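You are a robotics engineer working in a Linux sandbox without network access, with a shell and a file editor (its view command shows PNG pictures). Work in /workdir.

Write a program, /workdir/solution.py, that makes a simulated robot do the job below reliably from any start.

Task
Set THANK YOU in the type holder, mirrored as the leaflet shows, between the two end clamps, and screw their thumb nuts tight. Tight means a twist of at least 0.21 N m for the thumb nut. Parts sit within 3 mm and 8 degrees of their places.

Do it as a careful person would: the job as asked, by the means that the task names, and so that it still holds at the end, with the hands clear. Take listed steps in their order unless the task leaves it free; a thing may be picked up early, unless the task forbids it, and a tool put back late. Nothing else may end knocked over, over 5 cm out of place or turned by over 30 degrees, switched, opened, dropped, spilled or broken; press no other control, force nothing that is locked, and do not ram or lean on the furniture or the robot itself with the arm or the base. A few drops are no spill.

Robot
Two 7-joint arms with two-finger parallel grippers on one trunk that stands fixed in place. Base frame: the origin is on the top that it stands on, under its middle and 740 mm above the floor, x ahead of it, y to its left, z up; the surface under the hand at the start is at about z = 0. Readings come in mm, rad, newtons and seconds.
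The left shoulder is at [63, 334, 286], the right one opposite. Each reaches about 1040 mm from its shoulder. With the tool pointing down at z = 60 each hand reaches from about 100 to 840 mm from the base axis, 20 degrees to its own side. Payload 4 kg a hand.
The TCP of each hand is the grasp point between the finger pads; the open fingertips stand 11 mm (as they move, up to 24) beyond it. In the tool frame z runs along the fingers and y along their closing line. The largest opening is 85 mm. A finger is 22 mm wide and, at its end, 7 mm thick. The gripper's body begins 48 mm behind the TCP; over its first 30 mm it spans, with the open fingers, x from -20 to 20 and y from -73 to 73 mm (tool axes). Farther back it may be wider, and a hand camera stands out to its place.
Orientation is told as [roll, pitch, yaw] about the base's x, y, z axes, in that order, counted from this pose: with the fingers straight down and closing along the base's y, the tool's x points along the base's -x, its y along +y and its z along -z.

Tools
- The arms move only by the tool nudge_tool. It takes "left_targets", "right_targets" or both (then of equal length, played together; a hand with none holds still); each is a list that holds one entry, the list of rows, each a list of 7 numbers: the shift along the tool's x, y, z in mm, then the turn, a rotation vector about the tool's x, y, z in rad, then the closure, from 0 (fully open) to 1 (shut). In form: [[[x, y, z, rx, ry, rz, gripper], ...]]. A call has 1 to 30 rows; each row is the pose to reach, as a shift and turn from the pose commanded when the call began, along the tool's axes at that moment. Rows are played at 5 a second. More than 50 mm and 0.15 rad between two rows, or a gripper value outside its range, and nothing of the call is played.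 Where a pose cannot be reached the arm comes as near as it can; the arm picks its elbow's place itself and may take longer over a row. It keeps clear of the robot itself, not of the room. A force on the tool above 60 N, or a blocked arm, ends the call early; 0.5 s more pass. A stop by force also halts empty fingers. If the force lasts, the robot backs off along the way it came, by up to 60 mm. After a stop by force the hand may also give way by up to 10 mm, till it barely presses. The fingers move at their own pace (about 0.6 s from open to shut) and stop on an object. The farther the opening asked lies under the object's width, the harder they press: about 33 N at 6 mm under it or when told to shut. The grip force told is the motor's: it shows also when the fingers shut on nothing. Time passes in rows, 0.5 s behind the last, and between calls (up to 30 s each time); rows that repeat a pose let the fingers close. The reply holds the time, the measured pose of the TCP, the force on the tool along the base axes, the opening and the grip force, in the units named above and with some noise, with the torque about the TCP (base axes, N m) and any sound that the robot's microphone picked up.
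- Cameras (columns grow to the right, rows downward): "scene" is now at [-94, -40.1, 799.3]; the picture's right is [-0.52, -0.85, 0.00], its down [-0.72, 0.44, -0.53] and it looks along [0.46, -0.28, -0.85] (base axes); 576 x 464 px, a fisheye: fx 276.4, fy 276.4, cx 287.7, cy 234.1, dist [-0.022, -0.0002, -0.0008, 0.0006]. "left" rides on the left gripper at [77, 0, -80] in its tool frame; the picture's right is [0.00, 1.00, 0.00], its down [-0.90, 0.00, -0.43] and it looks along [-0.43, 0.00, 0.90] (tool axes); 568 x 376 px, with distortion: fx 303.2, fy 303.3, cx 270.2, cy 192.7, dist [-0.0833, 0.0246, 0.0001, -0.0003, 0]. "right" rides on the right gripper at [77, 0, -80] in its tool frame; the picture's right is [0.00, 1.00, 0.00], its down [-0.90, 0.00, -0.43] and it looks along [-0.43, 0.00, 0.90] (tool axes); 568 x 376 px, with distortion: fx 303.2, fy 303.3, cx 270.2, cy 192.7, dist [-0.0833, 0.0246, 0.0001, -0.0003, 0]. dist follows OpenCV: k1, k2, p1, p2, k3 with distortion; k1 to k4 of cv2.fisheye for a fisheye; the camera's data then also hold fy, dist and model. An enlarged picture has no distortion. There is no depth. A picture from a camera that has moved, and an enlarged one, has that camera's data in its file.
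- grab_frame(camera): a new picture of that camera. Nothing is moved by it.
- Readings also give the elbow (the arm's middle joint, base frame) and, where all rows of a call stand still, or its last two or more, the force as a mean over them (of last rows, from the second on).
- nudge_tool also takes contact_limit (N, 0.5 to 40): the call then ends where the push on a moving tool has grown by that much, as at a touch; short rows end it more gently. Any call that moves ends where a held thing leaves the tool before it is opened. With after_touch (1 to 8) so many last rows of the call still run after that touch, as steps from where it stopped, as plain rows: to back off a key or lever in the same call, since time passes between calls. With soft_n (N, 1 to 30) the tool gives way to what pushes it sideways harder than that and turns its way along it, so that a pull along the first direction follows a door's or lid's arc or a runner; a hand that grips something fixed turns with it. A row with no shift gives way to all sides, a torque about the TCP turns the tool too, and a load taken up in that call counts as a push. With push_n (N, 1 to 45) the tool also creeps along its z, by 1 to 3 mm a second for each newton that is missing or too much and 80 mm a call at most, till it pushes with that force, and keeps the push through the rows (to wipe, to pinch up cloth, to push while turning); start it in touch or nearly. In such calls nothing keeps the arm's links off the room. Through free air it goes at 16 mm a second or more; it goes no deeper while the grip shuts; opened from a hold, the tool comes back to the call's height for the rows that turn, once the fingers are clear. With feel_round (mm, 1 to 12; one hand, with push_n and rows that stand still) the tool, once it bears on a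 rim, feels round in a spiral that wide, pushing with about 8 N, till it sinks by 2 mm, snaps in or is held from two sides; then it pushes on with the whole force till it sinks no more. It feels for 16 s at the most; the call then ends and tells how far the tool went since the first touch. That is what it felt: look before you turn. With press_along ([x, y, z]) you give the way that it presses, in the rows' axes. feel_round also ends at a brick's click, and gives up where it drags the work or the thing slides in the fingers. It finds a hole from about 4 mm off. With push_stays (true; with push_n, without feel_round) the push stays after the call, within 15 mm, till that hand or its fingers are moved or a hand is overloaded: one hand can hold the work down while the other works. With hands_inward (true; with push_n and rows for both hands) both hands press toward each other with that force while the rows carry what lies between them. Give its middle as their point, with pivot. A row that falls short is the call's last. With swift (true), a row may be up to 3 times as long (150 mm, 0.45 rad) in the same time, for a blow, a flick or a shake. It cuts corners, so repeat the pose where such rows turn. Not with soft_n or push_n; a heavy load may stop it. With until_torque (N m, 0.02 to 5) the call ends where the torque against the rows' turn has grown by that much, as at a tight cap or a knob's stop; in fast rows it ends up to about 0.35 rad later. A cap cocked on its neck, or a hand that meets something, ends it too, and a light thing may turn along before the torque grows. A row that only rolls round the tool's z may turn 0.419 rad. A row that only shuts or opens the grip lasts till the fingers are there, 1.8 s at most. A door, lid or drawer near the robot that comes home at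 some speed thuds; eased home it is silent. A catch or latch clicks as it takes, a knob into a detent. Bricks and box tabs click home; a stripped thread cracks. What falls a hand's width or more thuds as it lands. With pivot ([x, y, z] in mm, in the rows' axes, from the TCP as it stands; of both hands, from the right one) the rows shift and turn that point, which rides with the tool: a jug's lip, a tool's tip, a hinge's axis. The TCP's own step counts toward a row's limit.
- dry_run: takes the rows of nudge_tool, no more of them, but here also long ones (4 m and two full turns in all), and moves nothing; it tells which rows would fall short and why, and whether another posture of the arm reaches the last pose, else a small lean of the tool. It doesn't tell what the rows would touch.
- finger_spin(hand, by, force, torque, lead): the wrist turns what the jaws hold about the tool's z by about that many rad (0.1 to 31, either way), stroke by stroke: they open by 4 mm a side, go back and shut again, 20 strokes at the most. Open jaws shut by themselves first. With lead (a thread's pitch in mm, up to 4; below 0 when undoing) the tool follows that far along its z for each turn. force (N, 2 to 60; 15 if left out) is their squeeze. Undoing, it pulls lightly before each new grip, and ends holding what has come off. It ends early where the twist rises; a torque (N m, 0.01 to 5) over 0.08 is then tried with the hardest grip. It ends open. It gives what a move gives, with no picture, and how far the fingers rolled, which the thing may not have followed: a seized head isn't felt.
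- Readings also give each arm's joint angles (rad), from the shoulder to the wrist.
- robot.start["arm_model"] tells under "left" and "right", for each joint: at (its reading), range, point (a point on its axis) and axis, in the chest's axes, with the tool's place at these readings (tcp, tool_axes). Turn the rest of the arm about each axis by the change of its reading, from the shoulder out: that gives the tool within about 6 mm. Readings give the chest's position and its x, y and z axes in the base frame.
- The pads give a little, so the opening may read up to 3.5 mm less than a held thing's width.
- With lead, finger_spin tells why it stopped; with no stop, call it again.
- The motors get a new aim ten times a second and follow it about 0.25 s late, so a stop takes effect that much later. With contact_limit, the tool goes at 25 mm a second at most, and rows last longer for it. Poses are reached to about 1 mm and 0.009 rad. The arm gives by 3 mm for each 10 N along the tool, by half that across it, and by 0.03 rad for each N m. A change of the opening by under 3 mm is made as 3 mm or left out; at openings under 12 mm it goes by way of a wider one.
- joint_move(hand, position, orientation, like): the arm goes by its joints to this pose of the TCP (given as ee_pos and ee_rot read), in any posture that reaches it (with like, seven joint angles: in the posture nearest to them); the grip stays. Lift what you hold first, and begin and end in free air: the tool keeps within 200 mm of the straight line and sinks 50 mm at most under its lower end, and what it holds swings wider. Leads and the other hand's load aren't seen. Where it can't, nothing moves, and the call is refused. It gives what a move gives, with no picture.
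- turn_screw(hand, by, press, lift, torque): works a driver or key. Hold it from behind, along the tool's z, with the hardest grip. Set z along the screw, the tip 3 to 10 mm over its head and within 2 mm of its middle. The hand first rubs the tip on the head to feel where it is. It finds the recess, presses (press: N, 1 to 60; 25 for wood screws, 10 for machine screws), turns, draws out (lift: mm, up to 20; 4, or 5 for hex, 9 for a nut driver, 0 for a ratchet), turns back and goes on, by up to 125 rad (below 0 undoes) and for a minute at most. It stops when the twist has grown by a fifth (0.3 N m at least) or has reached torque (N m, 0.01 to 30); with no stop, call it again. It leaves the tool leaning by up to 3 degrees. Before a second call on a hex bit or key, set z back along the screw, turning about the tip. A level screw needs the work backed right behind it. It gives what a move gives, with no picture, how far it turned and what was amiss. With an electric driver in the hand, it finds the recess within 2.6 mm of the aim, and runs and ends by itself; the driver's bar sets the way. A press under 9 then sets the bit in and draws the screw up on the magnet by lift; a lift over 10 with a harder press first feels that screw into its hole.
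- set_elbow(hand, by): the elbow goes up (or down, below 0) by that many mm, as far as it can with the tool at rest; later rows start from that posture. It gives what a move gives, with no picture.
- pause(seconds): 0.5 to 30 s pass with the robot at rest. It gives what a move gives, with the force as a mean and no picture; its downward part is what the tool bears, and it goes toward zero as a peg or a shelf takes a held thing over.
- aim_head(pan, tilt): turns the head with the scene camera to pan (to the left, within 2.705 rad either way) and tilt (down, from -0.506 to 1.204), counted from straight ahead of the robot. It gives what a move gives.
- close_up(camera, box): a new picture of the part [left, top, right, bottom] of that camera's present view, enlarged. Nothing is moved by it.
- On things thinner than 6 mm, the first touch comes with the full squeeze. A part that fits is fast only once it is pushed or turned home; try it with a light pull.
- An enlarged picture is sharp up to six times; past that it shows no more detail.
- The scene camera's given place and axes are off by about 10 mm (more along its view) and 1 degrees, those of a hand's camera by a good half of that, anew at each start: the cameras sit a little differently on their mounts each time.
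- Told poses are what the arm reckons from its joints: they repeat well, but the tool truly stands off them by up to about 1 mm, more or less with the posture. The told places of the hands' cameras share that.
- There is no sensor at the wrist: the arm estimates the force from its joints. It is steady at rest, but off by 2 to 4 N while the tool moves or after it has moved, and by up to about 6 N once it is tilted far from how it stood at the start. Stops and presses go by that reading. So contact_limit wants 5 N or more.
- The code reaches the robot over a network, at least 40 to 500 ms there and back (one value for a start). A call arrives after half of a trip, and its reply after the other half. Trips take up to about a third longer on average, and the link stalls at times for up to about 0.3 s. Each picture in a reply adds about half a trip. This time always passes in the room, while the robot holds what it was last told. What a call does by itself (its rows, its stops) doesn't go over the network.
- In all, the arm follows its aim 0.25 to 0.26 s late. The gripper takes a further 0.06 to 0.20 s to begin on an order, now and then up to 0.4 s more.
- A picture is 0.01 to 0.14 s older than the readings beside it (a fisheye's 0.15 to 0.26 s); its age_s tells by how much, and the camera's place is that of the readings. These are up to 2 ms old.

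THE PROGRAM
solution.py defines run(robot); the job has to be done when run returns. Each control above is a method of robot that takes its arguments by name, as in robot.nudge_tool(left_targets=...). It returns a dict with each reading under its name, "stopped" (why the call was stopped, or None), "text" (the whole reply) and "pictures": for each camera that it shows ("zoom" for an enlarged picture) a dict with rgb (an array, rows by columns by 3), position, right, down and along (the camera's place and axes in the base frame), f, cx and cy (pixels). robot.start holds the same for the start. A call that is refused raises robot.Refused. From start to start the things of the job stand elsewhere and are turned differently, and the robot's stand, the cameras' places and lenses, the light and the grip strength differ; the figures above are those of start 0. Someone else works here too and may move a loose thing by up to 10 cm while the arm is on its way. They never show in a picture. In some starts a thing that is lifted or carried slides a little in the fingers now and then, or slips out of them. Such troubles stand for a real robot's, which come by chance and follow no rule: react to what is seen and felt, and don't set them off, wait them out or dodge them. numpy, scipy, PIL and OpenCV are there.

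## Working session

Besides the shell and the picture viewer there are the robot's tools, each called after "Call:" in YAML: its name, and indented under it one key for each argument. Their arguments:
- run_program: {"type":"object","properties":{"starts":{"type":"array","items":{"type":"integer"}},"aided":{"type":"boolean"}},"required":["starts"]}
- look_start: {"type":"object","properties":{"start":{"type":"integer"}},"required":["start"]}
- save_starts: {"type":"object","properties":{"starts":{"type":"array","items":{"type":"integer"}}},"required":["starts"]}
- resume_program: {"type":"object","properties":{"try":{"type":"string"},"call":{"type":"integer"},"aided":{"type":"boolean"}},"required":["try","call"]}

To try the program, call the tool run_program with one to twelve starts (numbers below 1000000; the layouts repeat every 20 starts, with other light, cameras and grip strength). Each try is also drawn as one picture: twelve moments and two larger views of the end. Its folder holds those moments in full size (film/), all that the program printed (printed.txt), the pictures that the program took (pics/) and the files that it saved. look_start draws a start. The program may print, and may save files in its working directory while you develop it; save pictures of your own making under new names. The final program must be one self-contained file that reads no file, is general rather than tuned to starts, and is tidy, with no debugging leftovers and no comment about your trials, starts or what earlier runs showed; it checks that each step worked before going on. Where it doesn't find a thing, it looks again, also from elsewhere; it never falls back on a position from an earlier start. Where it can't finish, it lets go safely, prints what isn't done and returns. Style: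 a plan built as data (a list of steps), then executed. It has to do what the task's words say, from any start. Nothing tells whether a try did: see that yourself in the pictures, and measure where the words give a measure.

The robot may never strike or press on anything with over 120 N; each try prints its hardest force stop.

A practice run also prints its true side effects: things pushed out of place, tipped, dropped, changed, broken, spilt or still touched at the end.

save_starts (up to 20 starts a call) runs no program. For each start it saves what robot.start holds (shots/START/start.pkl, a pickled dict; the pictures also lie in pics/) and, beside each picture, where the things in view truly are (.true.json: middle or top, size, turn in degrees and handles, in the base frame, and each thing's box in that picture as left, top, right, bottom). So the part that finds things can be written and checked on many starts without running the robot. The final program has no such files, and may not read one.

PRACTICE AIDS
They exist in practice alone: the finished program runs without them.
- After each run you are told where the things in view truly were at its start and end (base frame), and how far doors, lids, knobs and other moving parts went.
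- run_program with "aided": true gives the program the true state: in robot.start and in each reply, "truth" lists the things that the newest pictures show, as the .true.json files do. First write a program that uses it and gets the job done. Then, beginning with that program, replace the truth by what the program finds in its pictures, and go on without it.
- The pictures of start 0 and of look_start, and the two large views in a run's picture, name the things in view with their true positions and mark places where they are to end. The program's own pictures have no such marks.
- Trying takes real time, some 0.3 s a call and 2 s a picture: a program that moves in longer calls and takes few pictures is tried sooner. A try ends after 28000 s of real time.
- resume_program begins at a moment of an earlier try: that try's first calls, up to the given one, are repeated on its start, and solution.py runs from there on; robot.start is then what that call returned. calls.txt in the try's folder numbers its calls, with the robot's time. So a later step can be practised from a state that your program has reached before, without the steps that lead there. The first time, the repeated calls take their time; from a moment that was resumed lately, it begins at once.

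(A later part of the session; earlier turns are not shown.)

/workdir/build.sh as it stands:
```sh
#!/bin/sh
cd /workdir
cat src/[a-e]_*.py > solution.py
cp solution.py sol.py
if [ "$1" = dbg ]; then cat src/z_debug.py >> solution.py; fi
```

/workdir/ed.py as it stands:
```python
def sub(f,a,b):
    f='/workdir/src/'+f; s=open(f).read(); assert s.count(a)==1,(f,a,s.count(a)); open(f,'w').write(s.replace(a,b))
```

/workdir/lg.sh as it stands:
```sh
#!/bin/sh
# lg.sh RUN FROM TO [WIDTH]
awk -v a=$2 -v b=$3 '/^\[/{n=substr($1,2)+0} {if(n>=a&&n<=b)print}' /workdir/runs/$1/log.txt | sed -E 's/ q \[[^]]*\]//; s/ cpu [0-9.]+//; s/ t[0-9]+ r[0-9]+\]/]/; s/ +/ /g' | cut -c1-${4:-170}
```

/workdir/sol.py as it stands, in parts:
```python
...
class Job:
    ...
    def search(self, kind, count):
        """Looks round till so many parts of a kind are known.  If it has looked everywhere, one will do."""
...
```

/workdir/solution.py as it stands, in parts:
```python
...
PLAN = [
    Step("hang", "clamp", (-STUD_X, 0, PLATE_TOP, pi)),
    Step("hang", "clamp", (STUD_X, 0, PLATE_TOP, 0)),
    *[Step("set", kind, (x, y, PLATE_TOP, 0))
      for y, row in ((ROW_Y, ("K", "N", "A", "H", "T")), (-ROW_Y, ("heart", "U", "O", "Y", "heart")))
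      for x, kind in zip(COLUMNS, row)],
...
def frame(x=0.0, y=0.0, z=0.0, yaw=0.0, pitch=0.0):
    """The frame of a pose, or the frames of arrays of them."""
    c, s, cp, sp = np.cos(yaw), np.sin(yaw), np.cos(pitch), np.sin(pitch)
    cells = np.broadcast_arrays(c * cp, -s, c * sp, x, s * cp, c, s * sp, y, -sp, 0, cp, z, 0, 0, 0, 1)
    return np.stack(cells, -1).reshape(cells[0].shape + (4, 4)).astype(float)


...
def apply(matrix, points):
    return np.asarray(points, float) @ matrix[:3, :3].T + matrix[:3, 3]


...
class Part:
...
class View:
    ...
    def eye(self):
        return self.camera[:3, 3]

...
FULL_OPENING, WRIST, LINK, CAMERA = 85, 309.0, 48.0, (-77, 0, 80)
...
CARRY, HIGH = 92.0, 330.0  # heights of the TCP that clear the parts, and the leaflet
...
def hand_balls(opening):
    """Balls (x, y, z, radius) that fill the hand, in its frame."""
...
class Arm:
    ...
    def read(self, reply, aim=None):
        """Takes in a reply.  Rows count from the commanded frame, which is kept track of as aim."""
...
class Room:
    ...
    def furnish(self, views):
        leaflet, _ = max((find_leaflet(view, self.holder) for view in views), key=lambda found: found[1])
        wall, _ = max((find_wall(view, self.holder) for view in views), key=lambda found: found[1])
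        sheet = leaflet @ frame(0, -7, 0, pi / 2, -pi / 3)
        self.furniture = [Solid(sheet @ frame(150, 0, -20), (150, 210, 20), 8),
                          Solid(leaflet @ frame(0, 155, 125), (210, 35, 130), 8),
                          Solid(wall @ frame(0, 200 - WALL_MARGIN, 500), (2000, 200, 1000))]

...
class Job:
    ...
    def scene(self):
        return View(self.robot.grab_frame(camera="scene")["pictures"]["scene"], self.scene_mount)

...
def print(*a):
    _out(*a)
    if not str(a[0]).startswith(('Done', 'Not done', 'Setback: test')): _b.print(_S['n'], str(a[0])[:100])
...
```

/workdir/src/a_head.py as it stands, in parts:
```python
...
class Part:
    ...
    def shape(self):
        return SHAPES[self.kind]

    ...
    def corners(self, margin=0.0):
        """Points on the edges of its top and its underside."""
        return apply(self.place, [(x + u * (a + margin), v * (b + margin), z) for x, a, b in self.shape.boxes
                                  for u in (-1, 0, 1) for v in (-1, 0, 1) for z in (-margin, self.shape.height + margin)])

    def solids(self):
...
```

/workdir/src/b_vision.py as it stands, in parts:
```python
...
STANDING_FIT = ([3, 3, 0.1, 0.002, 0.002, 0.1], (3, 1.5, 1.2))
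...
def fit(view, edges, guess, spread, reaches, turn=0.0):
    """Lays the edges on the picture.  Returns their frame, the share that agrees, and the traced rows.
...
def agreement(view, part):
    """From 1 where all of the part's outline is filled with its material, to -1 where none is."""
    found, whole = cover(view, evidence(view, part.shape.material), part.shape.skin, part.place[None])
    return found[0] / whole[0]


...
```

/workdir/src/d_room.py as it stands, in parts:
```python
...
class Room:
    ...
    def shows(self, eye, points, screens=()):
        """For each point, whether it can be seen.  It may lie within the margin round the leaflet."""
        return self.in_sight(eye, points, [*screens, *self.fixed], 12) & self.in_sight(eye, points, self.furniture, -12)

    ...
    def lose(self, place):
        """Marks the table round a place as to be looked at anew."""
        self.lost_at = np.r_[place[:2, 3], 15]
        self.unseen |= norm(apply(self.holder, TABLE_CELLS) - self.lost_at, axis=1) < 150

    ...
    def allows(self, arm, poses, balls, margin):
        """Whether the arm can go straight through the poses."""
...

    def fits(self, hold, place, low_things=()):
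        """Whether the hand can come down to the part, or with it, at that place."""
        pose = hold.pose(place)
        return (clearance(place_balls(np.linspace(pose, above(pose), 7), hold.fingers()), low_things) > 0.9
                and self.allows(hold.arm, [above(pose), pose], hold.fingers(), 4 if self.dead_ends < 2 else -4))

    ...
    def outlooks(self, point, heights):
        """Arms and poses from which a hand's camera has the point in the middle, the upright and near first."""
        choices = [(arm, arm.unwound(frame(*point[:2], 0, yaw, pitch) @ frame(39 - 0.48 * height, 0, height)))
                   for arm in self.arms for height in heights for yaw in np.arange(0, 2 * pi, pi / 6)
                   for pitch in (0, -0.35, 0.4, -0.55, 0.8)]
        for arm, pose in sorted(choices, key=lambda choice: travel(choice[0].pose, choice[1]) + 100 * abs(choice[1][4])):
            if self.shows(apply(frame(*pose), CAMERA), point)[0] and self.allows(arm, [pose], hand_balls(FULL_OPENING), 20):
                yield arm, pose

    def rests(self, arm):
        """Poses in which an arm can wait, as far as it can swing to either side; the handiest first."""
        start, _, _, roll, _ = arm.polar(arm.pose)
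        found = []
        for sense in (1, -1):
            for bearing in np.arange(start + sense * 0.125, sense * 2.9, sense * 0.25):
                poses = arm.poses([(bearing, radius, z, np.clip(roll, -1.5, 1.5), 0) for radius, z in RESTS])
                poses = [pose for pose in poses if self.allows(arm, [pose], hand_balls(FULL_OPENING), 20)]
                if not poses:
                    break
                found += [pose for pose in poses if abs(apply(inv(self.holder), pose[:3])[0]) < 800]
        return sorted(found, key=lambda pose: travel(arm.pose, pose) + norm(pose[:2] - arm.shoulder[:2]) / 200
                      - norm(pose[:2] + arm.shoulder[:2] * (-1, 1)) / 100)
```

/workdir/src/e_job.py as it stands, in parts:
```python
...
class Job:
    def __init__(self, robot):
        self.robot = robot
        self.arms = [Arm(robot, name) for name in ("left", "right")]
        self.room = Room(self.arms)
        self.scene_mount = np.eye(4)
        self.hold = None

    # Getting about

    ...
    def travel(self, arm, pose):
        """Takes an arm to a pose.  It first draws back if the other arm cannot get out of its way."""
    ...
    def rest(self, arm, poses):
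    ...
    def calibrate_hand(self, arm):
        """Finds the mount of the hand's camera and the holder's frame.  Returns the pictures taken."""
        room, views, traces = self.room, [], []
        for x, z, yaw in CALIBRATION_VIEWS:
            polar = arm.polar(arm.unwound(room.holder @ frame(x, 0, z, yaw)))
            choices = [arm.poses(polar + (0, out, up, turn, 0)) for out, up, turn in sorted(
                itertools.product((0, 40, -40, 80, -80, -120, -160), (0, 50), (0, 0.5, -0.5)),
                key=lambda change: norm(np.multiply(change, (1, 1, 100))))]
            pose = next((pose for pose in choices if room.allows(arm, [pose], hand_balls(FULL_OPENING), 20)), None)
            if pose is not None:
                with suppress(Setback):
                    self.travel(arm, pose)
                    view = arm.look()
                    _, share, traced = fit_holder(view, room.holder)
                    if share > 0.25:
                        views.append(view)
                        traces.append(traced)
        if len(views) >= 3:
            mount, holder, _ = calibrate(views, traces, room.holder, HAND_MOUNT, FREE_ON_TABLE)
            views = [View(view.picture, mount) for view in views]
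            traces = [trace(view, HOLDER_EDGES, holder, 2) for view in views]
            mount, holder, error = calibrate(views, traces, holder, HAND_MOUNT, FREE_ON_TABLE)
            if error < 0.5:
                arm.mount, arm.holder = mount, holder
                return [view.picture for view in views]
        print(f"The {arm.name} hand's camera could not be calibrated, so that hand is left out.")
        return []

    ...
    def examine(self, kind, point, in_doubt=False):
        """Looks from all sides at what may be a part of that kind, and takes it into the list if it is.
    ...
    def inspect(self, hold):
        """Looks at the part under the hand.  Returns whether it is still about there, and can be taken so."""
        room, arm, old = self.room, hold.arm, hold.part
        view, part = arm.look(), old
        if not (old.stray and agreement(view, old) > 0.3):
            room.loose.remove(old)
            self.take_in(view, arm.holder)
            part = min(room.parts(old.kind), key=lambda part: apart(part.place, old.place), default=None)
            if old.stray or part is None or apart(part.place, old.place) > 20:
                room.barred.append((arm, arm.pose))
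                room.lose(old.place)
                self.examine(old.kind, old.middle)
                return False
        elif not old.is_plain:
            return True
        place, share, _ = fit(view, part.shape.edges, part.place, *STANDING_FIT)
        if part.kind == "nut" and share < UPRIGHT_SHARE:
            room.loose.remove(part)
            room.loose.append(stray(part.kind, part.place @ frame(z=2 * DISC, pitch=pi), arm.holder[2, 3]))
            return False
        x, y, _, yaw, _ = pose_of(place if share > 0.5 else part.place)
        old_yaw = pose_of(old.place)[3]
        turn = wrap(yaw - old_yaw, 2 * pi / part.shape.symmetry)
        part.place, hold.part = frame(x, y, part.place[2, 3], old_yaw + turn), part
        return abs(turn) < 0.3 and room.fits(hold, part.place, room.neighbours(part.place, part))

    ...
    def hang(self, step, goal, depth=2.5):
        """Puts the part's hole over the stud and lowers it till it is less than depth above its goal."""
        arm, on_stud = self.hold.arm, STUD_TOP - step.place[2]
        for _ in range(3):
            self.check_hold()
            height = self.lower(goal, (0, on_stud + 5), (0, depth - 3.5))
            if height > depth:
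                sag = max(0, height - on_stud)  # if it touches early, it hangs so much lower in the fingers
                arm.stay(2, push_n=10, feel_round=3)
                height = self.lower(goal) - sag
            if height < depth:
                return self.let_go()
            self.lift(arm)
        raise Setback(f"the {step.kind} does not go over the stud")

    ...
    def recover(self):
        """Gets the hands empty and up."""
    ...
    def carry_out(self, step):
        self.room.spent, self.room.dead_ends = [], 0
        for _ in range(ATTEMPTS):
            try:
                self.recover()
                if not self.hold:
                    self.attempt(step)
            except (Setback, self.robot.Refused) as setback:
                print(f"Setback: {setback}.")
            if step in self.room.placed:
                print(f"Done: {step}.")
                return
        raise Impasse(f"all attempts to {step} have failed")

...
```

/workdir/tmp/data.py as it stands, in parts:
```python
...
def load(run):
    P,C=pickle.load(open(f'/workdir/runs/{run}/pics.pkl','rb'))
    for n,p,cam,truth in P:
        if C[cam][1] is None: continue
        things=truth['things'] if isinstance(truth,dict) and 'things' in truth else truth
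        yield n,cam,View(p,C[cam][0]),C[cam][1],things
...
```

```bash
cd /workdir; PYTHONPATH=. python - <<'E'
from ed import sub
sub('e_job.py', """        self.scene_mount = np.eye(4)
        self.hold = None
""", """        self.scene_mount = np.eye(4)
        self.hold = None
        self.misses = 0  # how often in this step a close look has not shown the part as expected
""")
sub('e_job.py', """                room.lose(old.place)
                self.examine(old.kind, old.middle)
                return False
""", """                room.lose(old.place)
                self.misses += 1
                self.examine(old.kind, old.middle, in_doubt=self.misses % 2 == 0)
                return False
""")
sub('e_job.py', """        self.room.spent, self.room.dead_ends = [], 0
""", """        self.room.spent, self.room.dead_ends, self.misses = [], 0, 0
""")
sub('d_room.py', """        for arm, pose in sorted(choices, key=lambda choice: travel(choice[0].pose, choice[1]) + 100 * abs(choice[1][4])):
            if self.shows(apply(frame(*pose), CAMERA), point)[0] and self.allows(arm, [pose], hand_balls(FULL_OPENING), 20):
                yield arm, pose
""", """        choices.sort(key=lambda choice: travel(choice[0].pose, choice[1]) + 100 * abs(choice[1][4]))
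        for arm, pose in choices:
            if self.shows(apply(frame(*pose), CAMERA), point)[0] and self.can_stay(arm, pose):
                yield arm, pose
""")
sub('d_room.py', """                poses = [pose for pose in poses if self.allows(arm, [pose], hand_balls(FULL_OPENING), 20)]
""", """                poses = [pose for pose in poses if self.can_stay(arm, pose)]
""")
sub('d_room.py', """    def fits(self, hold, place, low_things=()):
""", """    def can_stay(self, arm, pose):
        \"\"\"Whether the open hand is well clear of everything at a pose.\"\"\"
        return self.allows(arm, [pose], hand_balls(FULL_OPENING), 20)

    def fits(self, hold, place, low_things=()):
""")
sub('e_job.py', """            pose = next((pose for pose in choices if room.allows(arm, [pose], hand_balls(FULL_OPENING), 20)), None)
""", """            pose = next((pose for pose in choices if room.can_stay(arm, pose)), None)
""")
E
./build.sh; awk 'length>120 {print FILENAME": "FNR": "length": "$0}' src/[a-e]_*.py; grep -n -i 'start\b\|trial\|debug\|TODO\|run 0' solution.py | head -40
```

```text
src/a_head.py: 283: 122:                                   for u in (-1, 0, 1) for v in (-1, 0, 1) for z in (-margin, self.shape.height + margin)])
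src/b_vision.py: 306: 127:     return agreement(view, part) > 0 or part.kind == "nut" and fit(view, part.shape.edges, part.place, *STANDING_FIT)[1] > 0.75
src/e_job.py: 66: 121:             self.rest(arm, [pose for wider, pose in sorted(gaps, key=lambda pair: -pair[0]) if wider > max(gap, 0) + 10])
121:def rod(start, end, radius):
122:    start, end = np.asarray(start, float), np.asarray(end, float)
123:    dx, dy, dz = end - start
124:    place = frame(*(start + end) / 2, np.arctan2(dy, dx), np.arctan2(np.hypot(dx, dy), dz))
125:    return Solid(place, (0, 0, norm(end - start) / 2), radius)
139:def arc(x, y, radius, start, end, count=7):
140:    angles = np.radians(np.linspace(start, end, count))
409:def solve(misfits, start, spread, noise):
418:    return least_squares(residuals, np.r_[start, 0] / spread, method="lm", max_nfev=400).x[:-1] * spread[:-1]
497:    Trial frames on the given sides of the shape climb by random steps; the poorer ones drop out.
508:            trials = np.repeat(places, brood, axis=0)
509:            trials[:, :3, :3] = turns @ trials[:, :3, :3]
510:            trials[:, :3, 3] += steps[:, :3]
511:            trials[:, 2, 3] = np.maximum(trials[:, 2, 3], level - (trials[:, 2, :3] @ skin[:, :3].T).min(1))
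512:            found, whole = np.sum([cover(*pair, skin[:spots], trials) for pair in zip(views, pictures)], axis=0)
515:            places = trials[best]
765:        start = robot.start
766:        model, chest = start["arm_model"][name], rigid(start["chest position"], np.array(start["chest axes"]).T)
776:        self.read(start)
1003:def paths(arm, start, end):
1005:    start, end = arm.polar(start), arm.polar(end)
1006:    upright = [np.r_[polar[:4], 0] for polar in (start, end) if abs(polar[4]) > 0.25]
1008:        yield arm.arcs([start, *upright, end])
1009:    yield arm.arcs([start, end])
1016:        polar = dice.normal(start + (end - start) * share, (0.2, 90, 0, 1, 0.15))
1019:    detours = [[np.r_[start[:3], end[3:]]], [np.r_[end[:3], start[3:]]], [raised(end, start[2])],
1020:               [raised(start, end[2])], [raised(start, HIGH), raised(end, HIGH)]]
1021:    detours += [[np.r_[polar[0], radius, 135, roll, 0] for polar in (start, end)]
1022:                for radius in (225, 245) for roll in (start[3], end[3], -2, -1, 0, 1, 2)]
1024:    yield from sorted((arm.arcs([start, *vias, end]) for vias in detours
1145:    def way(self, arm, start, end, balls, others=()):
1148:        margin = min(20, clearance(place_balls([start, end], balls), solids) - 1)
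1149:        clear = (path for path in paths(arm, start, end) if clearance(place_balls(path, balls), solids) > margin
1150:                 and clearance(place_balls(subdivide([start, *path], 15), balls), solids) > margin)
1151:        joints = arm.posture(start)
1285:        start, _, _, roll, _ = arm.polar(arm.pose)
1288:            for bearing in np.arange(start + sense * 0.125, sense * 2.9, sense * 0.25):
1415:        scene = View(self.robot.start["pictures"]["scene"], self.scene_mount)
```

```bash
cd /workdir; grep -l Traceback runs/0[23]*/printed.txt | tail; PYTHONPATH=. python - <<'E'
from ed import sub
sub('a_head.py', """        return apply(self.place, [(x + u * (a + margin), v * (b + margin), z) for x, a, b in self.shape.boxes
                                  for u in (-1, 0, 1) for v in (-1, 0, 1) for z in (-margin, self.shape.height + margin)])
""", """        levels = (-margin, self.shape.height + margin)
        return apply(self.place, [(x + u * (a + margin), v * (b + margin), z) for x, a, b in self.shape.boxes
                                  for u in (-1, 0, 1) for v in (-1, 0, 1) for z in levels])
""")
sub('b_vision.py', """    return agreement(view, part) > 0 or part.kind == "nut" and fit(view, part.shape.edges, part.place, *STANDING_FIT)[1] > 0.75
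""", """    return (agreement(view, part) > 0
            or part.kind == "nut" and fit(view, part.shape.edges, part.place, *STANDING_FIT)[1] > 0.75)
""")
sub('e_job.py', """            self.rest(arm, [pose for wider, pose in sorted(gaps, key=lambda pair: -pair[0]) if wider > max(gap, 0) + 10])
""", """            gaps.sort(key=lambda pair: -pair[0])
            self.rest(arm, [pose for wider, pose in gaps if wider > max(gap, 0) + 10])
""")
sub('b_vision.py', "Trial frames on the given sides", "Candidate frames on the given sides")
sub('e_job.py', """        for _ in range(3):
            with suppress(Setback):
                self.recover()
        for arm in self.room.arms:
            if arm.pose[2] < HIGH - 50:
                with suppress(Setback):
""", """        \"\"\"Lays down what is still held, and takes the hands well clear.\"\"\"
        for _ in range(3):
            with suppress(Setback, self.robot.Refused):
                self.recover()
        for arm in self.room.arms:
            if arm.pose[2] < HIGH - 50:
                with suppress(Setback, self.robot.Refused):
""")
E
sed -i 's/\btrials\b/moved/g' src/b_vision.py; grep -n 'moved' src/b_vision.py
./build.sh; awk 'length>120 {print FILENAME": "FNR": "length": "$0}' src/[a-e]_*.py
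python - <<'E'
import ast,re,collections
src=open('/workdir/solution.py').read()
t=ast.parse(src)
names=collections.Counter(re.findall(r'[A-Za-z_]\w*',src))
for n in ast.walk(t):
    if isinstance(n,(ast.FunctionDef,ast.ClassDef)) and names[n.name]<2: print('unused def',n.name)
    if isinstance(n,ast.Name) and isinstance(n.ctx,ast.Store) and names[n.id]<2: print('unused name',n.id)
    if isinstance(n,ast.Attribute) and isinstance(n.ctx,ast.Store) and names[n.attr]<2: print('unused attr',n.attr)
    if isinstance(n,ast.alias) and names[(n.asname or n.name)]<2: print('unused import',n.name)
for f in ast.walk(t):
    if isinstance(f,ast.FunctionDef):
        loads={n.id for n in ast.walk(f) if isinstance(n,ast.Name) and isinstance(n.ctx,ast.Load)}
        for n in ast.walk(f):
            if isinstance(n,ast.Name) and isinstance(n.ctx,ast.Store) and n.id not in loads and n.id!='_': print(f.name,'unused local',n.id)
        for a in f.args.args:
            if a.arg not in loads and a.arg!='self': print(f.name,'unused arg',a.arg)
E
```

```text
198:            moved = np.repeat(places, brood, axis=0)
199:            moved[:, :3, :3] = turns @ moved[:, :3, :3]
200:            moved[:, :3, 3] += steps[:, :3]
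201:            moved[:, 2, 3] = np.maximum(moved[:, 2, 3], level - (moved[:, 2, :3] @ skin[:, :3].T).min(1))
202:            found, whole = np.sum([cover(*pair, skin[:spots], moved) for pair in zip(views, pictures)], axis=0)
205:            places = moved[best]
unused def run
unused def __str__
```

```bash
cd /workdir; ./build.sh dbg; export OMP_NUM_THREADS=1; timeout 300 python tmp/t_job.py 0 1 2 2>&1 | tail -8
```

```text
START 1 rests [60, 75]
  views [6, 6] t 395 cpu 11 wall 173 q6 0.25 end z [330, 330]
START 2 rests [71, 73]
  views [6, 6] t 427 cpu 12 wall 179 q6 0.26 end z [330, 330]
```

Call:
run_program:
  starts: [206]
  aided: true

```text
start 206: the program ran to its end; ended at 561 s after 344 calls; force stops 0; side effects: none; picture: runs/033_start206/film.png
truly, at the start (base frame, mm): letter t block middle [394.0, -374.0, 14.0], turned 144.0 degrees; letter h block middle [25.0, -254.0, 14.0], turned -155.0 degrees; letter a block middle [387.0, -59.0, 14.0], turned 1.0 degrees; letter n block middle [485.0, -139.0, 14.0], turned 66.0 degrees; letter k block middle [245.0, -325.0, 14.0], turned -121.0 degrees; heart block middle [105.0, 151.0, 14.0], turned 161.0 degrees; letter y block middle [471.0, -345.0, 14.0], turned -24.0 degrees; letter o block middle [127.0, -100.0, 14.0], turned -144.0 degrees; letter u block middle [681.0, -344.0, 14.0], turned -133.0 degrees; heart block middle [253.0, 84.0, 14.0], turned 157.0 degrees; end clamp middle [144.0, 33.0, 5.0], turned 124.0 degrees; end clamp middle [558.0, -514.0, 5.0], turned -74.0 degrees; thumb nut middle [145.0, 241.0, 7.0], turned 153.0 degrees; thumb nut middle [559.0, -360.0, 7.0], turned 176.0 degrees; leaflet middle [543.0, 16.0, 133.0], turned -47.0 degrees
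truly, at the end (base frame, mm): letter t block middle [394.0, -374.0, 14.0], turned 144.0 degrees; letter h block middle [25.0, -254.0, 14.0], turned -155.0 degrees; letter a block middle [355.0, -139.0, 26.0], turned -45.0 degrees; letter n block middle [337.0, -122.0, 26.0], turned 135.0 degrees; letter k block middle [321.0, -105.0, 26.0], turned -45.0 degrees; heart block middle [105.0, 151.0, 14.0], turned 161.0 degrees; letter y block middle [471.0, -345.0, 14.0], turned -24.0 degrees; letter o block middle [127.0, -100.0, 14.0], turned -144.0 degrees; letter u block middle [681.0, -344.0, 14.0], turned -133.0 degrees; heart block middle [235.0, 45.0, 14.0], turned 162.0 degrees; end clamp middle [399.0, -224.0, 17.0], turned -45.0 degrees; end clamp middle [272.0, -96.0, 17.0], turned 135.0 degrees; thumb nut middle [406.0, -230.0, 36.0], turned -4.0 degrees; thumb nut middle [264.0, -89.0, 36.0], turned -92.0 degrees
74 TESTDROP clamp [14. 48. 92.]
126 TESTDROP clamp [-173. -129.   93.]
221 TESTDROP nut [-143.   82.   93.]
end 344 560.9
```

```bash
cd /workdir; sed -n '292,300p' runs/032_start206/calls.txt | cut -c1-200; python - <<'E'
import pickle,numpy as np
P,M=pickle.load(open('/workdir/runs/032_start206/pics.pkl','rb'))
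txt="_M = {"+", ".join(f"{k!r}: (np.array({v[0].tolist()}), np.array({v[1].tolist()}))" for k,v in M.items())+"}\n"
txt+='''
_DROP = 0; Job.follow = _follow
def _survey(job):
    room = job.room
    for a in job.arms: a.mount, a.holder = _M[a.name]
    job.scene_mount, room.holder = _M['scene']
    room.furnish([job.scene()])
    for step in PLAN[:-1]:
        room.placed[step] = Part(step.kind, room.holder @ frame(*step.place))
    room.lose(job.arms[0].hand)
    job.arms[0].opening = 38.5
Job.survey = _survey
'''
open('/workdir/tmp/resume_tail.py','w').write(txt)
E
./build.sh dbg; cat tmp/resume_tail.py >> solution.py; tail -14 solution.py | cut -c1-150
```

```text
292 501.9 s grab_frame
293 505.3 s nudge_tool
294 508.8 s nudge_tool
295 509.8 s nudge_tool
296 511.2 s nudge_tool
297 512.4 s nudge_tool
298 512.6 s dry_run
299 517.2 s nudge_tool
300 517.3 s grab_frame
        j = _S.get('job'); _pickle.dump((_S['pics'], {**{a.name: (a.mount, a.holder) for a in j.arms}, 'scene': (j.scene_mount, j.room.holder)}), open
_M = {'left': (np.array([[0.9999875634205657, 0.003147173891230165, -0.00386888881960393, -2.1571298452814176], [-0.0031735990863532553, 0.99997154959

_DROP = 0; Job.follow = _follow
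def _survey(job):
    room = job.room
    for a in job.arms: a.mount, a.holder = _M[a.name]
    job.scene_mount, room.holder = _M['scene']
    room.furnish([job.scene()])
    for step in PLAN[:-1]:
        room.placed[step] = Part(step.kind, room.holder @ frame(*step.place))
    room.lose(job.arms[0].hand)
    job.arms[0].opening = 38.5
Job.survey = _survey
```

Call:
resume_program:
  try: "032_start206"
  call: 297
  aided: true

```text
start 206: the program ran to its end; ended at 630 s after 68 calls; force stops 0; side effects: none; picture: runs/034_start206/film.png
truly, at the start (base frame, mm): letter t block middle [394.0, -374.0, 14.0], turned 144.0 degrees; letter h block middle [25.0, -254.0, 14.0], turned -155.0 degrees; letter a block middle [387.0, -59.0, 14.0], turned 1.0 degrees; letter n block middle [485.0, -139.0, 14.0], turned 66.0 degrees; letter k block middle [245.0, -325.0, 14.0], turned -121.0 degrees; heart block middle [105.0, 151.0, 14.0], turned 161.0 degrees; letter y block middle [471.0, -345.0, 14.0], turned -24.0 degrees; letter o block middle [127.0, -100.0, 14.0], turned -144.0 degrees; letter u block middle [681.0, -344.0, 14.0], turned -133.0 degrees; heart block middle [253.0, 84.0, 14.0], turned 157.0 degrees; end clamp middle [144.0, 33.0, 5.0], turned 124.0 degrees; end clamp middle [558.0, -514.0, 5.0], turned -74.0 degrees; thumb nut middle [145.0, 241.0, 7.0], turned 153.0 degrees; thumb nut middle [559.0, -360.0, 7.0], turned 176.0 degrees; leaflet middle [543.0, 16.0, 133.0], turned -47.0 degrees
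truly, at the end (base frame, mm): letter t block middle [394.0, -374.0, 14.0], turned 144.0 degrees; letter h block middle [25.0, -254.0, 14.0], turned -155.0 degrees; letter a block middle [355.0, -139.0, 26.0], turned -45.0 degrees; letter n block middle [338.0, -122.0, 26.0], turned -44.0 degrees; letter k block middle [321.0, -104.0, 26.0], turned -45.0 degrees; heart block middle [105.0, 151.0, 14.0], turned 161.0 degrees; letter y block middle [471.0, -345.0, 14.0], turned -24.0 degrees; letter o block middle [127.0, -100.0, 14.0], turned -144.0 degrees; letter u block middle [681.0, -344.0, 14.0], turned -133.0 degrees; heart block middle [253.0, 83.0, 14.0], turned 156.0 degrees; end clamp middle [272.0, -96.0, 17.0], turned 135.0 degrees; end clamp middle [399.0, -223.0, 17.0], turned -45.0 degrees; thumb nut middle [406.0, -230.0, 36.0], turned -94.0 degrees; thumb nut middle [264.0, -89.0, 36.0], turned -92.0 degrees; leaflet middle [616.0, -3.0, 133.0], turned -45.0 degrees
18 Setback: the left arm was stopped on its way: stopped in row 12 (left hand): the arm was blocked (ha
31 Setback: the spot on the table is taken.
end 68 629.4
```

```bash
cd /workdir; ./lg.sh 034_start206 0 68 250 | grep -v 'fit share\|blobs' | head -90; cat runs/034_start206/printed.txt
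```

```text
[1] find_leaflet [-255. 266. 0. -0.18] 0.24
[1] find_wall [ 0. 596. 0. 0.02] 0.19
[1] SEARCH nut 1
[3] nudge l 16 [352.5, 1.6, 220.1] [0.0, -0.002, -2.618] F [-3.0, -0.1, -2.0] w 38.8 3.5 
[4] notice heart[254, 85, 153] heart[107, 152, 162] O[130, -96, 36] | O heart heart unseen 301
[4] EXAMINE nut [390.74 2.31 14.05]
[6] nudge l 3 [420.1, 18.7, 150.1] [0.0, -0.004, -2.618] F [-2.2, 0.4, -0.9] w 38.8 1.3 
[7] notice heart[255, 85, 162] | O heart heart unseen 298
[9] nudge l 8 [419.8, -14.0, 150.6] [-0.003, 0.001, 2.616] F [-2.4, 0.2, -2.5] w 38.8 1.9 
[10] notice heart[255, 84, 153] nut[385, -2, -45] | O heart heart nut unseen 293
[12] nudge l 8 [391.0, -30.4, 149.5] [-0.007, 0.0, 1.567] F [-1.8, 1.5, -1.6] w 38.8 1.8 
[13] notice heart[254, 82, 153] nut[387, -2, -45] | O heart heart nut unseen 290
[13] plan screw the nut at x 100, y 0: left final pick [386.86 -1.58 27.06 1.57 -0. ] put [ 407.15 -228.92 48.96 2.83 -0. ]
[15] nudge l 2 [386.4, -1.7, 92.2] [0.002, 0.0, 1.569] F [-0.7, 0.1, -3.2] w 38.8 1.1 
[16] notice heart[255, 83, 162] nut[386, -2, -45] | O heart heart nut unseen 290
[16] plan screw the nut at x 100, y 0: right RELOC pick [393.68 -9.1 27.58 2.36 -0.7 ] put [ 539.75 -281.7 24.73 1.51 0.87]
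[18] nudge l 12 [409.5, 240.5, 328.4] [0.033, 0.021, 2.26] F [-1.3, -2.1, -0.6] w 38.8 3.2 ['the left forearm leant on something, up to 34 N', 'stops so far: 1', 'stopped in row 12 (left hand): the arm was blocked (hand on something outside); the com
Setback: the left arm was stopped on its way: stopped in row 12 (left hand): the arm was blocked (hand on something outside); the commanded pose is now the measured one.
[18] plan screw the nut at x 100, y 0: right RELOC pick [393.68 -9.1 27.58 2.36 -0.7 ] put [ 539.75 -281.7 24.73 1.51 0.87]
[20] nudge r 19 [430.7, -47.8, 92.6] [-0.004, -0.7, 2.358] F [0.7, -0.3, -1.7] w 38.8 4.2 ['stops so far: 1']
[22] nudge r 11 {'contact_limit': 14} [411.7, -28.2, 59.0] [-0.003, -0.698, 2.358] F [-0.6, -0.9, -1.9] w 38.8 2.5 ['stops so far: 1']
[23] nudge r 11 {'contact_limit': 14} [393.1, -9.4, 27.8] [-0.003, -0.698, 2.358] F [-0.7, -0.6, -0.1] w 38.8 2.7 ['stops so far: 1']
[24] nudge r 1 [393.1, -9.5, 27.9] [-0.004, -0.7, 2.358] F [-0.5, -0.8, 0.5] w 30.0 1.4 ['stops so far: 1']
[25] nudge r 3 [431.5, -46.5, 91.4] [0.009, -0.7, 2.356] F [-0.8, -2.4, -1.9] w 30.0 2.5 ['stops so far: 1']
[27] nudge r 10 [591.5, -167.8, 92.0] [-0.003, 0.51, 1.701] F [1.0, 0.5, -2.3] w 30.0 3.8 ['stops so far: 1']
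[28] set_e r 0 {'by': 300} [591.3, -167.3, 92.0] [0.002, 0.508, 1.705] F [-0.4, 1.1, -1.9] w 30.0 2.0 ['right hand out of reach, approached as far as the arm can: row 1', 'stops so far: 1']
[30] nudge r 3 [544.7, -201.5, 91.8] [0.002, 0.871, 1.511] F [2.5, 2.0, -2.8] w 30.0 1.5 ['stops so far: 1']
[31] notice U[677, -341, -135] Y[472, -342, -27] T[397, -370, 144] | O T U Y heart heart unseen 264
Setback: the spot on the table is taken.
[33] nudge r 2 [587.7, -243.2, 91.4] [0.007, 0.868, 1.516] F [0.5, 1.4, -2.0] w 30.0 1.5 ['stops so far: 1']
[34] notice T[398, -371, 144] Y[472, -344, -27] U[679, -343, -135] | O T U Y heart heart unseen 253
[35] nudge r 15 {'contact_limit': 14} [583.9, -296.2, 64.0] [0.003, 0.869, 1.515] F [0.2, 1.4, -2.0] w 30.0 6.3 ['stops so far: 1']
[36] nudge r 15 {'contact_limit': 14} [582.6, -323.9, 24.0] [0.007, 0.876, 1.519] F [1.9, 1.8, -1.5] w 30.0 6.7 ['stops so far: 1']
[36] lower ((0, 25), (0, -1)) -> -0.7 part [ 0.67 0.46 -0.23 -0.29 -0.2 -0.16]
[37] nudge r 1 [582.6, -323.9, 24.1] [0.007, 0.876, 1.517] F [1.9, 1.7, -0.9] w 38.8 1.2 ['stops so far: 1']
[38] nudge r 3 [587.2, -242.7, 92.7] [0.007, 0.876, 1.519] F [1.9, 0.7, -1.5] w 38.8 1.4 ['stops so far: 1']
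[38] plan screw the nut at x 100, y 0: right RELOC pick [ 579.74 -362.8 29.67 1.51 -0.7 ] put [ 454.93 -449.41 25.31 1.51 0.87]
[40] nudge r 20 [605.5, -543.1, 93.0] [0.0, -0.004, 1.511] F [0.4, -0.5, 0.5] w 38.8 4.6 ['stops so far: 1']
[42] nudge r 8 [576.8, -415.1, 92.8] [-0.002, -0.695, 1.51] F [-0.4, -0.5, 0.1] w 38.8 2.1 ['stops so far: 1']
[43] set_e r 0 {'by': 300} [576.5, -415.4, 92.4] [-0.002, -0.695, 1.508] F [-0.1, -0.4, -0.7] w 38.8 1.5 ['right hand out of reach, approached as far as the arm can: row 1', 'stops so far: 1']
[44] notice Y[473, -351, -27] | O T Y heart heart unseen 253
[44] EXAMINE nut [ 580.86 -344.69 14.11]
[46] nudge r 11 [580.5, -379.0, 149.3] [0.003, 0.002, 1.569] F [-0.1, 0.7, 0.0] w 38.8 3.2 ['stops so far: 1']
[47] notice nut[586, -339, -45] Y[471, -345, -27] U[678, -347, -135] T[397, -375, 144] | O T U Y heart heart nut unseen 253
[49] nudge r 8 [552.1, -362.0, 149.1] [0.0, -0.007, 0.518] F [0.0, -1.0, -1.3] w 38.8 2.4 ['stops so far: 1']
[50] notice Y[471, -346, -27] nut[584, -339, -45] | O T U Y heart heart nut unseen 244
[50] plan screw the nut at x 100, y 0: right final pick [ 583.79 -339.46 26.8 1.57 0. ] put [ 404.62 -231.53 48.98 4.08 -0. ]
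[52] nudge r 8 [583.7, -339.4, 91.7] [0.0, -0.002, 1.572] F [-1.2, -0.4, -1.2] w 38.8 3.1 ['stops so far: 1']
[53] notice nut[585, -340, -45] U[678, -347, -135] Y[473, -347, -27] | O T U Y heart heart nut unseen 244
[54] nudge r 18 {'contact_limit': 14} [586.0, -338.4, 27.5] [0.0, 0.0, 1.564] F [-1.9, -0.2, -0.9] w 38.8 5.8 ['stops so far: 1']
[55] nudge r 1 [586.1, -338.4, 27.4] [0.0, 0.0, 1.564] F [-1.6, 0.0, -1.3] w 28.5 1.7 ['stops so far: 1']
[56] nudge r 2 [585.3, -338.7, 92.9] [0.0, 0.0, 1.564] F [-0.9, 0.6, -1.5] w 28.5 2.0 ['stops so far: 1']
[58] nudge r 19 [405.5, -230.9, 91.7] [0.0, -0.005, -2.2] F [0.7, -0.5, -2.1] w 28.5 9.7 ['stops so far: 1']
[60] nudge r 10 {'contact_limit': 14} [404.7, -231.1, 57.2] [-0.003, -0.007, -2.201] F [-3.4, -1.4, 1.7] w 28.1 5.4 ['stops so far: 1']
[60] lower ((0, 17.5), (0, 6.5)) -> 7.1 part [-0.5 1.3 7.07 0.25 -0.18 -0.09]
[61] nudge r 1 [406.0, -230.2, 56.9] [-0.003, -0.007, -2.201] F [-0.5, 0.8, 1.3] w 38.4 1.8 ['stops so far: 1']
[62] nudge r 1 [406.0, -229.7, 96.4] [0.0, -0.005, -2.201] F [-0.8, 0.1, -2.4] w 38.4 1.1 ['stops so far: 1']
Done: screw the nut at x 100, y 0.
[65] nudge r 3 [350.5, -131.6, 150.2] [0.007, -0.002, -2.098] F [-0.7, -1.9, -2.0] w 38.4 1.5 ['stops so far: 1']
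[68] nudge r 15 [388.0, -652.6, 329.8] [-0.003, 0.003, 2.814] F [-0.5, -0.1, -1.5] w 38.4 3.9 ['stops so far: 1']
[68] end
18 Setback: the left arm was stopped on its way: stopped in row 12 (left hand): the arm was blocked (ha
31 Setback: the spot on the table is taken.
end 68 629.4
```

View /workdir/runs/034_start206/film.png

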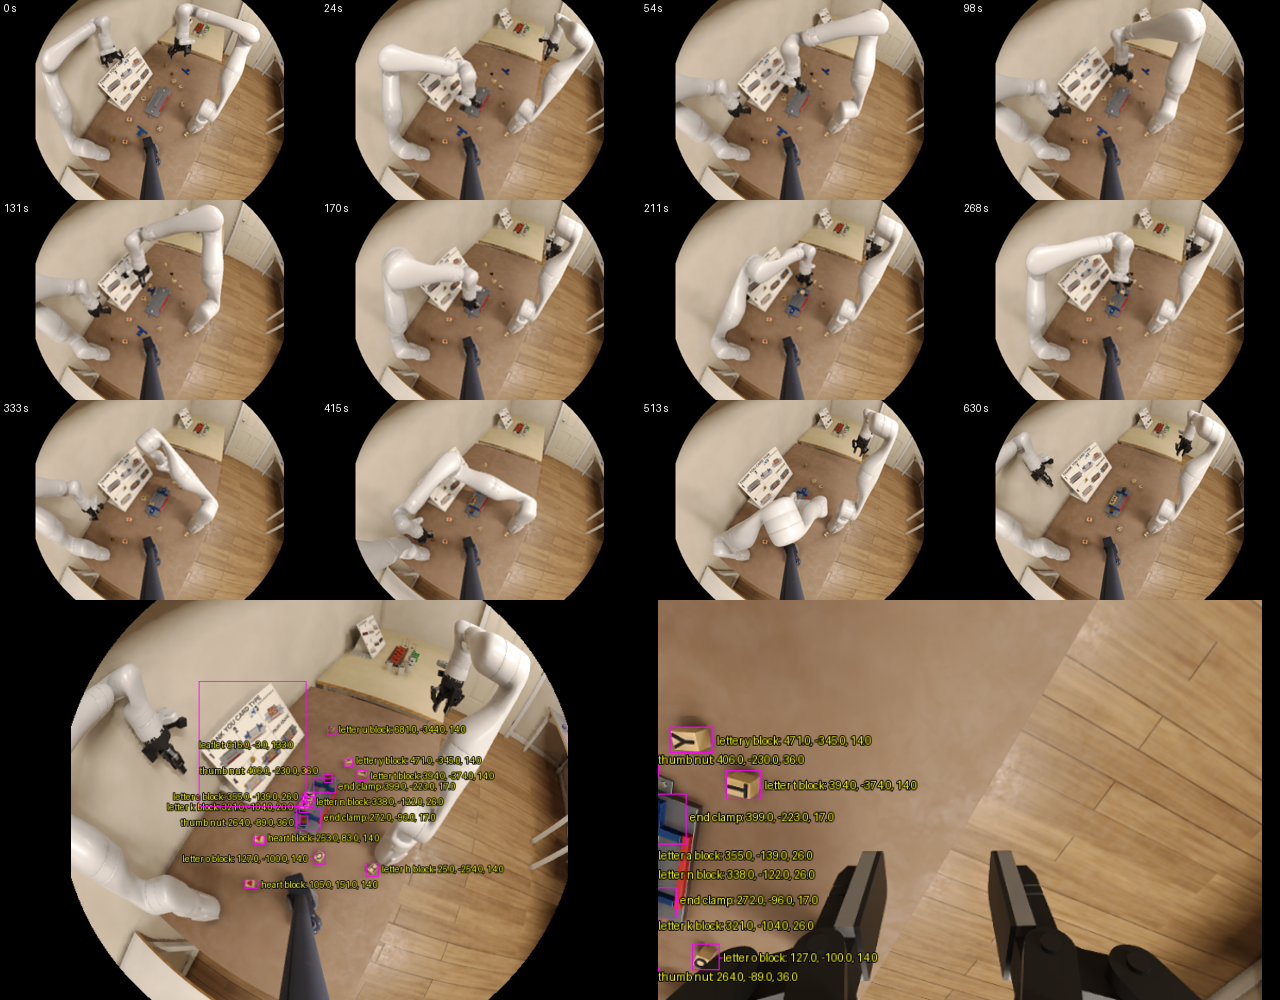

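```bash
cd /workdir; python - <<'E'
import pickle,numpy as np
for run in ('032_start206','034_start206','033_start206'):
    P,M=pickle.load(open(f'/workdir/runs/{run}/pics.pkl','rb'))
    last=None
    for n,pic,cam,T in P:
        T=T['things'] if isinstance(T,dict) else T
        for t in T or []:
            if 'leaflet' in t['name']:
                v=(tuple(t['centre']),t['yaw'])
                if v!=last: print(run,n,cam,v)
                last=v
E
grep -n 'find_leaflet\|find_wall' runs/032_start206/log.txt; cat runs/032_start206/printed.txt
```

```text
032_start206 3 scene ((543.0, 16.0, 133.0), -47.0)
034_start206 1 scene ((543.0, 16.0, 133.0), -47.0)
034_start206 21 right ((545.0, 23.0, 133.0), -48.0)
034_start206 31 right ((576.0, 29.0, 133.0), -44.0)
034_start206 44 right ((616.0, -3.0, 133.0), -45.0)
033_start206 3 scene ((543.0, 16.0, 133.0), -47.0)
4:[8 t2 r22] find_leaflet [ 30.   182.     0.    -0.03] 0.72 cpu 2.7
5:[8 t2 r22] find_wall [  0. 404.   0.  -0.] 0.28 cpu 0.1
34:[11 t8 r32] find_leaflet [ 30.   182.     0.    -0.03] 0.70 cpu 2.6
35:[11 t8 r32] find_wall [  0. 404.   0.   0.] 0.24 cpu 0.0
200:[36 t42 r90] find_leaflet [ 30.   182.    -0.    -0.03] 0.70 cpu 2.4
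201:[36 t42 r90] find_wall [  0. 404.   0.  -0.] 0.26 cpu 0.1
364:[59 t76 r161] find_leaflet [ 30.   182.     0.    -0.03] 0.70 cpu 2.5
365:[59 t76 r161] find_wall [  0. 404.   0.  -0.] 0.26 cpu 0.0
74 TESTDROP clamp [14. 48. 92.]
114 TESTDROP N [ 18. -33.  92.]
254 TESTDROP nut [-144.   83.   94.]
296 SLIP left [295.3, -32.2, 91.8]
296 Setback: the left arm did not get through: stopped in row 4 (left hand): the held thing left the too
459 Giving up: all attempts to screw the nut at x 100, y 0 have failed.
end 461 788.1
```

```bash
cd /workdir; python - <<'E'
import glob,re,collections
rows=collections.defaultdict(list)
for f in sorted(glob.glob('runs/0[23]*/log.txt')):
    run=f.split('/')[1]
    if int(run[:3])<25 or run.startswith('034'): continue
    s=int(run.split('start')[1])
    L=[];W=[]
    for l in open(f):
        m=re.search(r'find_(leaflet|wall) \[(.*?)\] ([\d.-]+)',l)
        if m: (L if m[1]=='leaflet' else W).append((*map(float,m[2].split()),float(m[3])))
    rows[s%20].append((s,L,W))
for k in sorted(rows):
    print(k,' | '.join(f"{s}: L({L[-1][0]:.0f},{L[-1][1]:.0f},{L[-1][3]:.2f}) {min(l[-1] for l in L):.2f} W{min(w[1] for w in W):.0f}-{max(w[1] for w in W):.0f} {min(w[-1] for w in W):.2f}" for s,L,W in rows[k][:4]))
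E
```

```text
0 100: L(-75,158,-0.03) 0.69 W400-404 0.23 | 120: L(-70,158,-0.00) 0.74 W388-400 0.35 | 140: L(-75,158,-0.03) 0.65 W400-408 0.25 | 180: L(-70,158,-0.00) 0.74 W396-404 0.38
1 101: L(-75,138,0.03) 0.82 W400-404 0.35 | 141: L(-70,142,0.03) 0.91 W400-400 0.36 | 181: L(-75,138,0.03) 0.74 W400-404 0.40 | 201: L(-70,142,0.03) 0.89 W396-404 0.33
2 102: L(30,146,-0.03) 0.88 W384-396 0.29 | 142: L(30,146,0.00) 0.91 W388-396 0.38 | 182: L(35,146,0.03) 0.86 W388-400 0.32 | 202: L(35,146,0.03) 0.78 W392-404 0.46
3 103: L(-10,174,0.05) 0.64 W400-404 0.30 | 143: L(-20,182,0.03) 0.65 W392-404 0.42 | 163: L(-15,174,0.05) 0.69 W372-396 0.39 | 183: L(-20,174,0.05) 0.71 W380-392 0.42
4 104: L(0,174,-0.03) 0.68 W396-400 0.26 | 184: L(5,178,-0.00) 0.75 W396-404 0.40 | 204: L(-5,174,-0.03) 0.74 W388-400 0.35
5 105: L(-5,178,-0.00) 0.67 W400-404 0.26 | 125: L(0,174,0.03) 0.67 W396-400 0.36 | 185: L(-5,178,0.00) 0.72 W392-404 0.30 | 205: L(-5,178,0.00) 0.61 W396-396 0.28
6 106: L(25,182,-0.03) 0.65 W400-408 0.29 | 126: L(20,178,-0.05) 0.70 W400-404 0.23 | 166: L(25,178,-0.03) 0.72 W388-400 0.28 | 186: L(15,174,-0.05) 0.71 W388-400 0.25
7 107: L(25,158,-0.08) 0.74 W392-396 0.40 | 167: L(25,158,-0.08) 0.65 W400-400 0.27 | 167: L(25,158,-0.08) 0.65 W400-400 0.27 | 187: L(30,154,-0.08) 0.64 W392-400 0.40
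8 108: L(-5,174,-0.03) 0.76 W396-404 0.30 | 128: L(-5,174,-0.03) 0.75 W392-400 0.29 | 148: L(-5,174,-0.03) 0.66 W404-412 0.21 | 168: L(-5,174,-0.03) 0.72 W400-400 0.28
9 109: L(30,146,-0.05) 0.68 W392-404 0.32 | 129: L(25,142,-0.05) 0.75 W380-400 0.28 | 149: L(30,146,-0.05) 0.65 W404-412 0.28 | 169: L(30,146,-0.05) 0.70 W380-400 0.31
10 110: L(-5,158,-0.08) 0.69 W396-400 0.42 | 150: L(5,158,-0.08) 0.73 W408-408 0.37 | 190: L(0,158,-0.08) 0.71 W388-400 0.41 | 190: L(-0,158,-0.08) 0.71 W388-400 0.41
11 111: L(-35,138,-0.10) 0.83 W384-396 0.39 | 151: L(-30,142,-0.05) 0.87 W388-396 0.38 | 171: L(-30,138,-0.10) 0.91 W396-400 0.40 | 191: L(-30,138,-0.08) 0.91 W392-396 0.38
12 52: L(105,142,0.08) 0.68 W400-404 0.31 | 112: L(95,146,0.05) 0.70 W392-404 0.30 | 112: L(95,146,0.05) 0.70 W392-404 0.30 | 152: L(100,146,0.05) 0.70 W388-400 0.24
13 53: L(30,182,-0.03) 0.68 W396-400 0.38 | 113: L(35,182,-0.03) 0.74 W400-404 0.31 | 153: L(30,182,-0.03) 0.74 W392-396 0.34 | 173: L(35,182,-0.00) 0.68 W396-404 0.40
14 54: L(5,174,0.00) 0.60 W400-404 0.40 | 114: L(5,178,-0.00) 0.67 W400-408 0.32 | 154: L(5,174,0.00) 0.65 W384-396 0.31 | 194: L(5,178,0.00) 0.72 W400-400 0.34
16 56: L(20,178,-0.03) 0.78 W392-404 0.26 | 116: L(20,178,-0.03) 0.77 W400-400 0.19 | 156: L(20,174,0.00) 0.74 W396-400 0.30 | 176: L(20,178,-0.03) 0.79 W388-400 0.30
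17 57: L(-55,154,0.03) 0.70 W400-404 0.18 | 117: L(-60,154,0.00) 0.73 W400-404 0.27 | 157: L(-55,154,0.03) 0.69 W396-404 0.29 | 177: L(-60,154,0.00) 0.76 W392-400 0.24
18 58: L(65,98,0.08) 0.71 W400-404 0.27 | 118: L(60,94,0.05) 0.72 W384-400 0.27 | 118: L(60,94,0.05) 0.72 W384-400 0.27 | 158: L(55,98,0.05) 0.64 W400-400 0.21
19 59: L(-0,174,-0.03) 0.88 W392-400 0.35 | 119: L(5,178,-0.00) 0.90 W396-400 0.30 | 159: L(0,174,-0.03) 0.71 W396-408 0.37 | 179: L(0,174,-0.00) 0.87 W392-400 0.38
```

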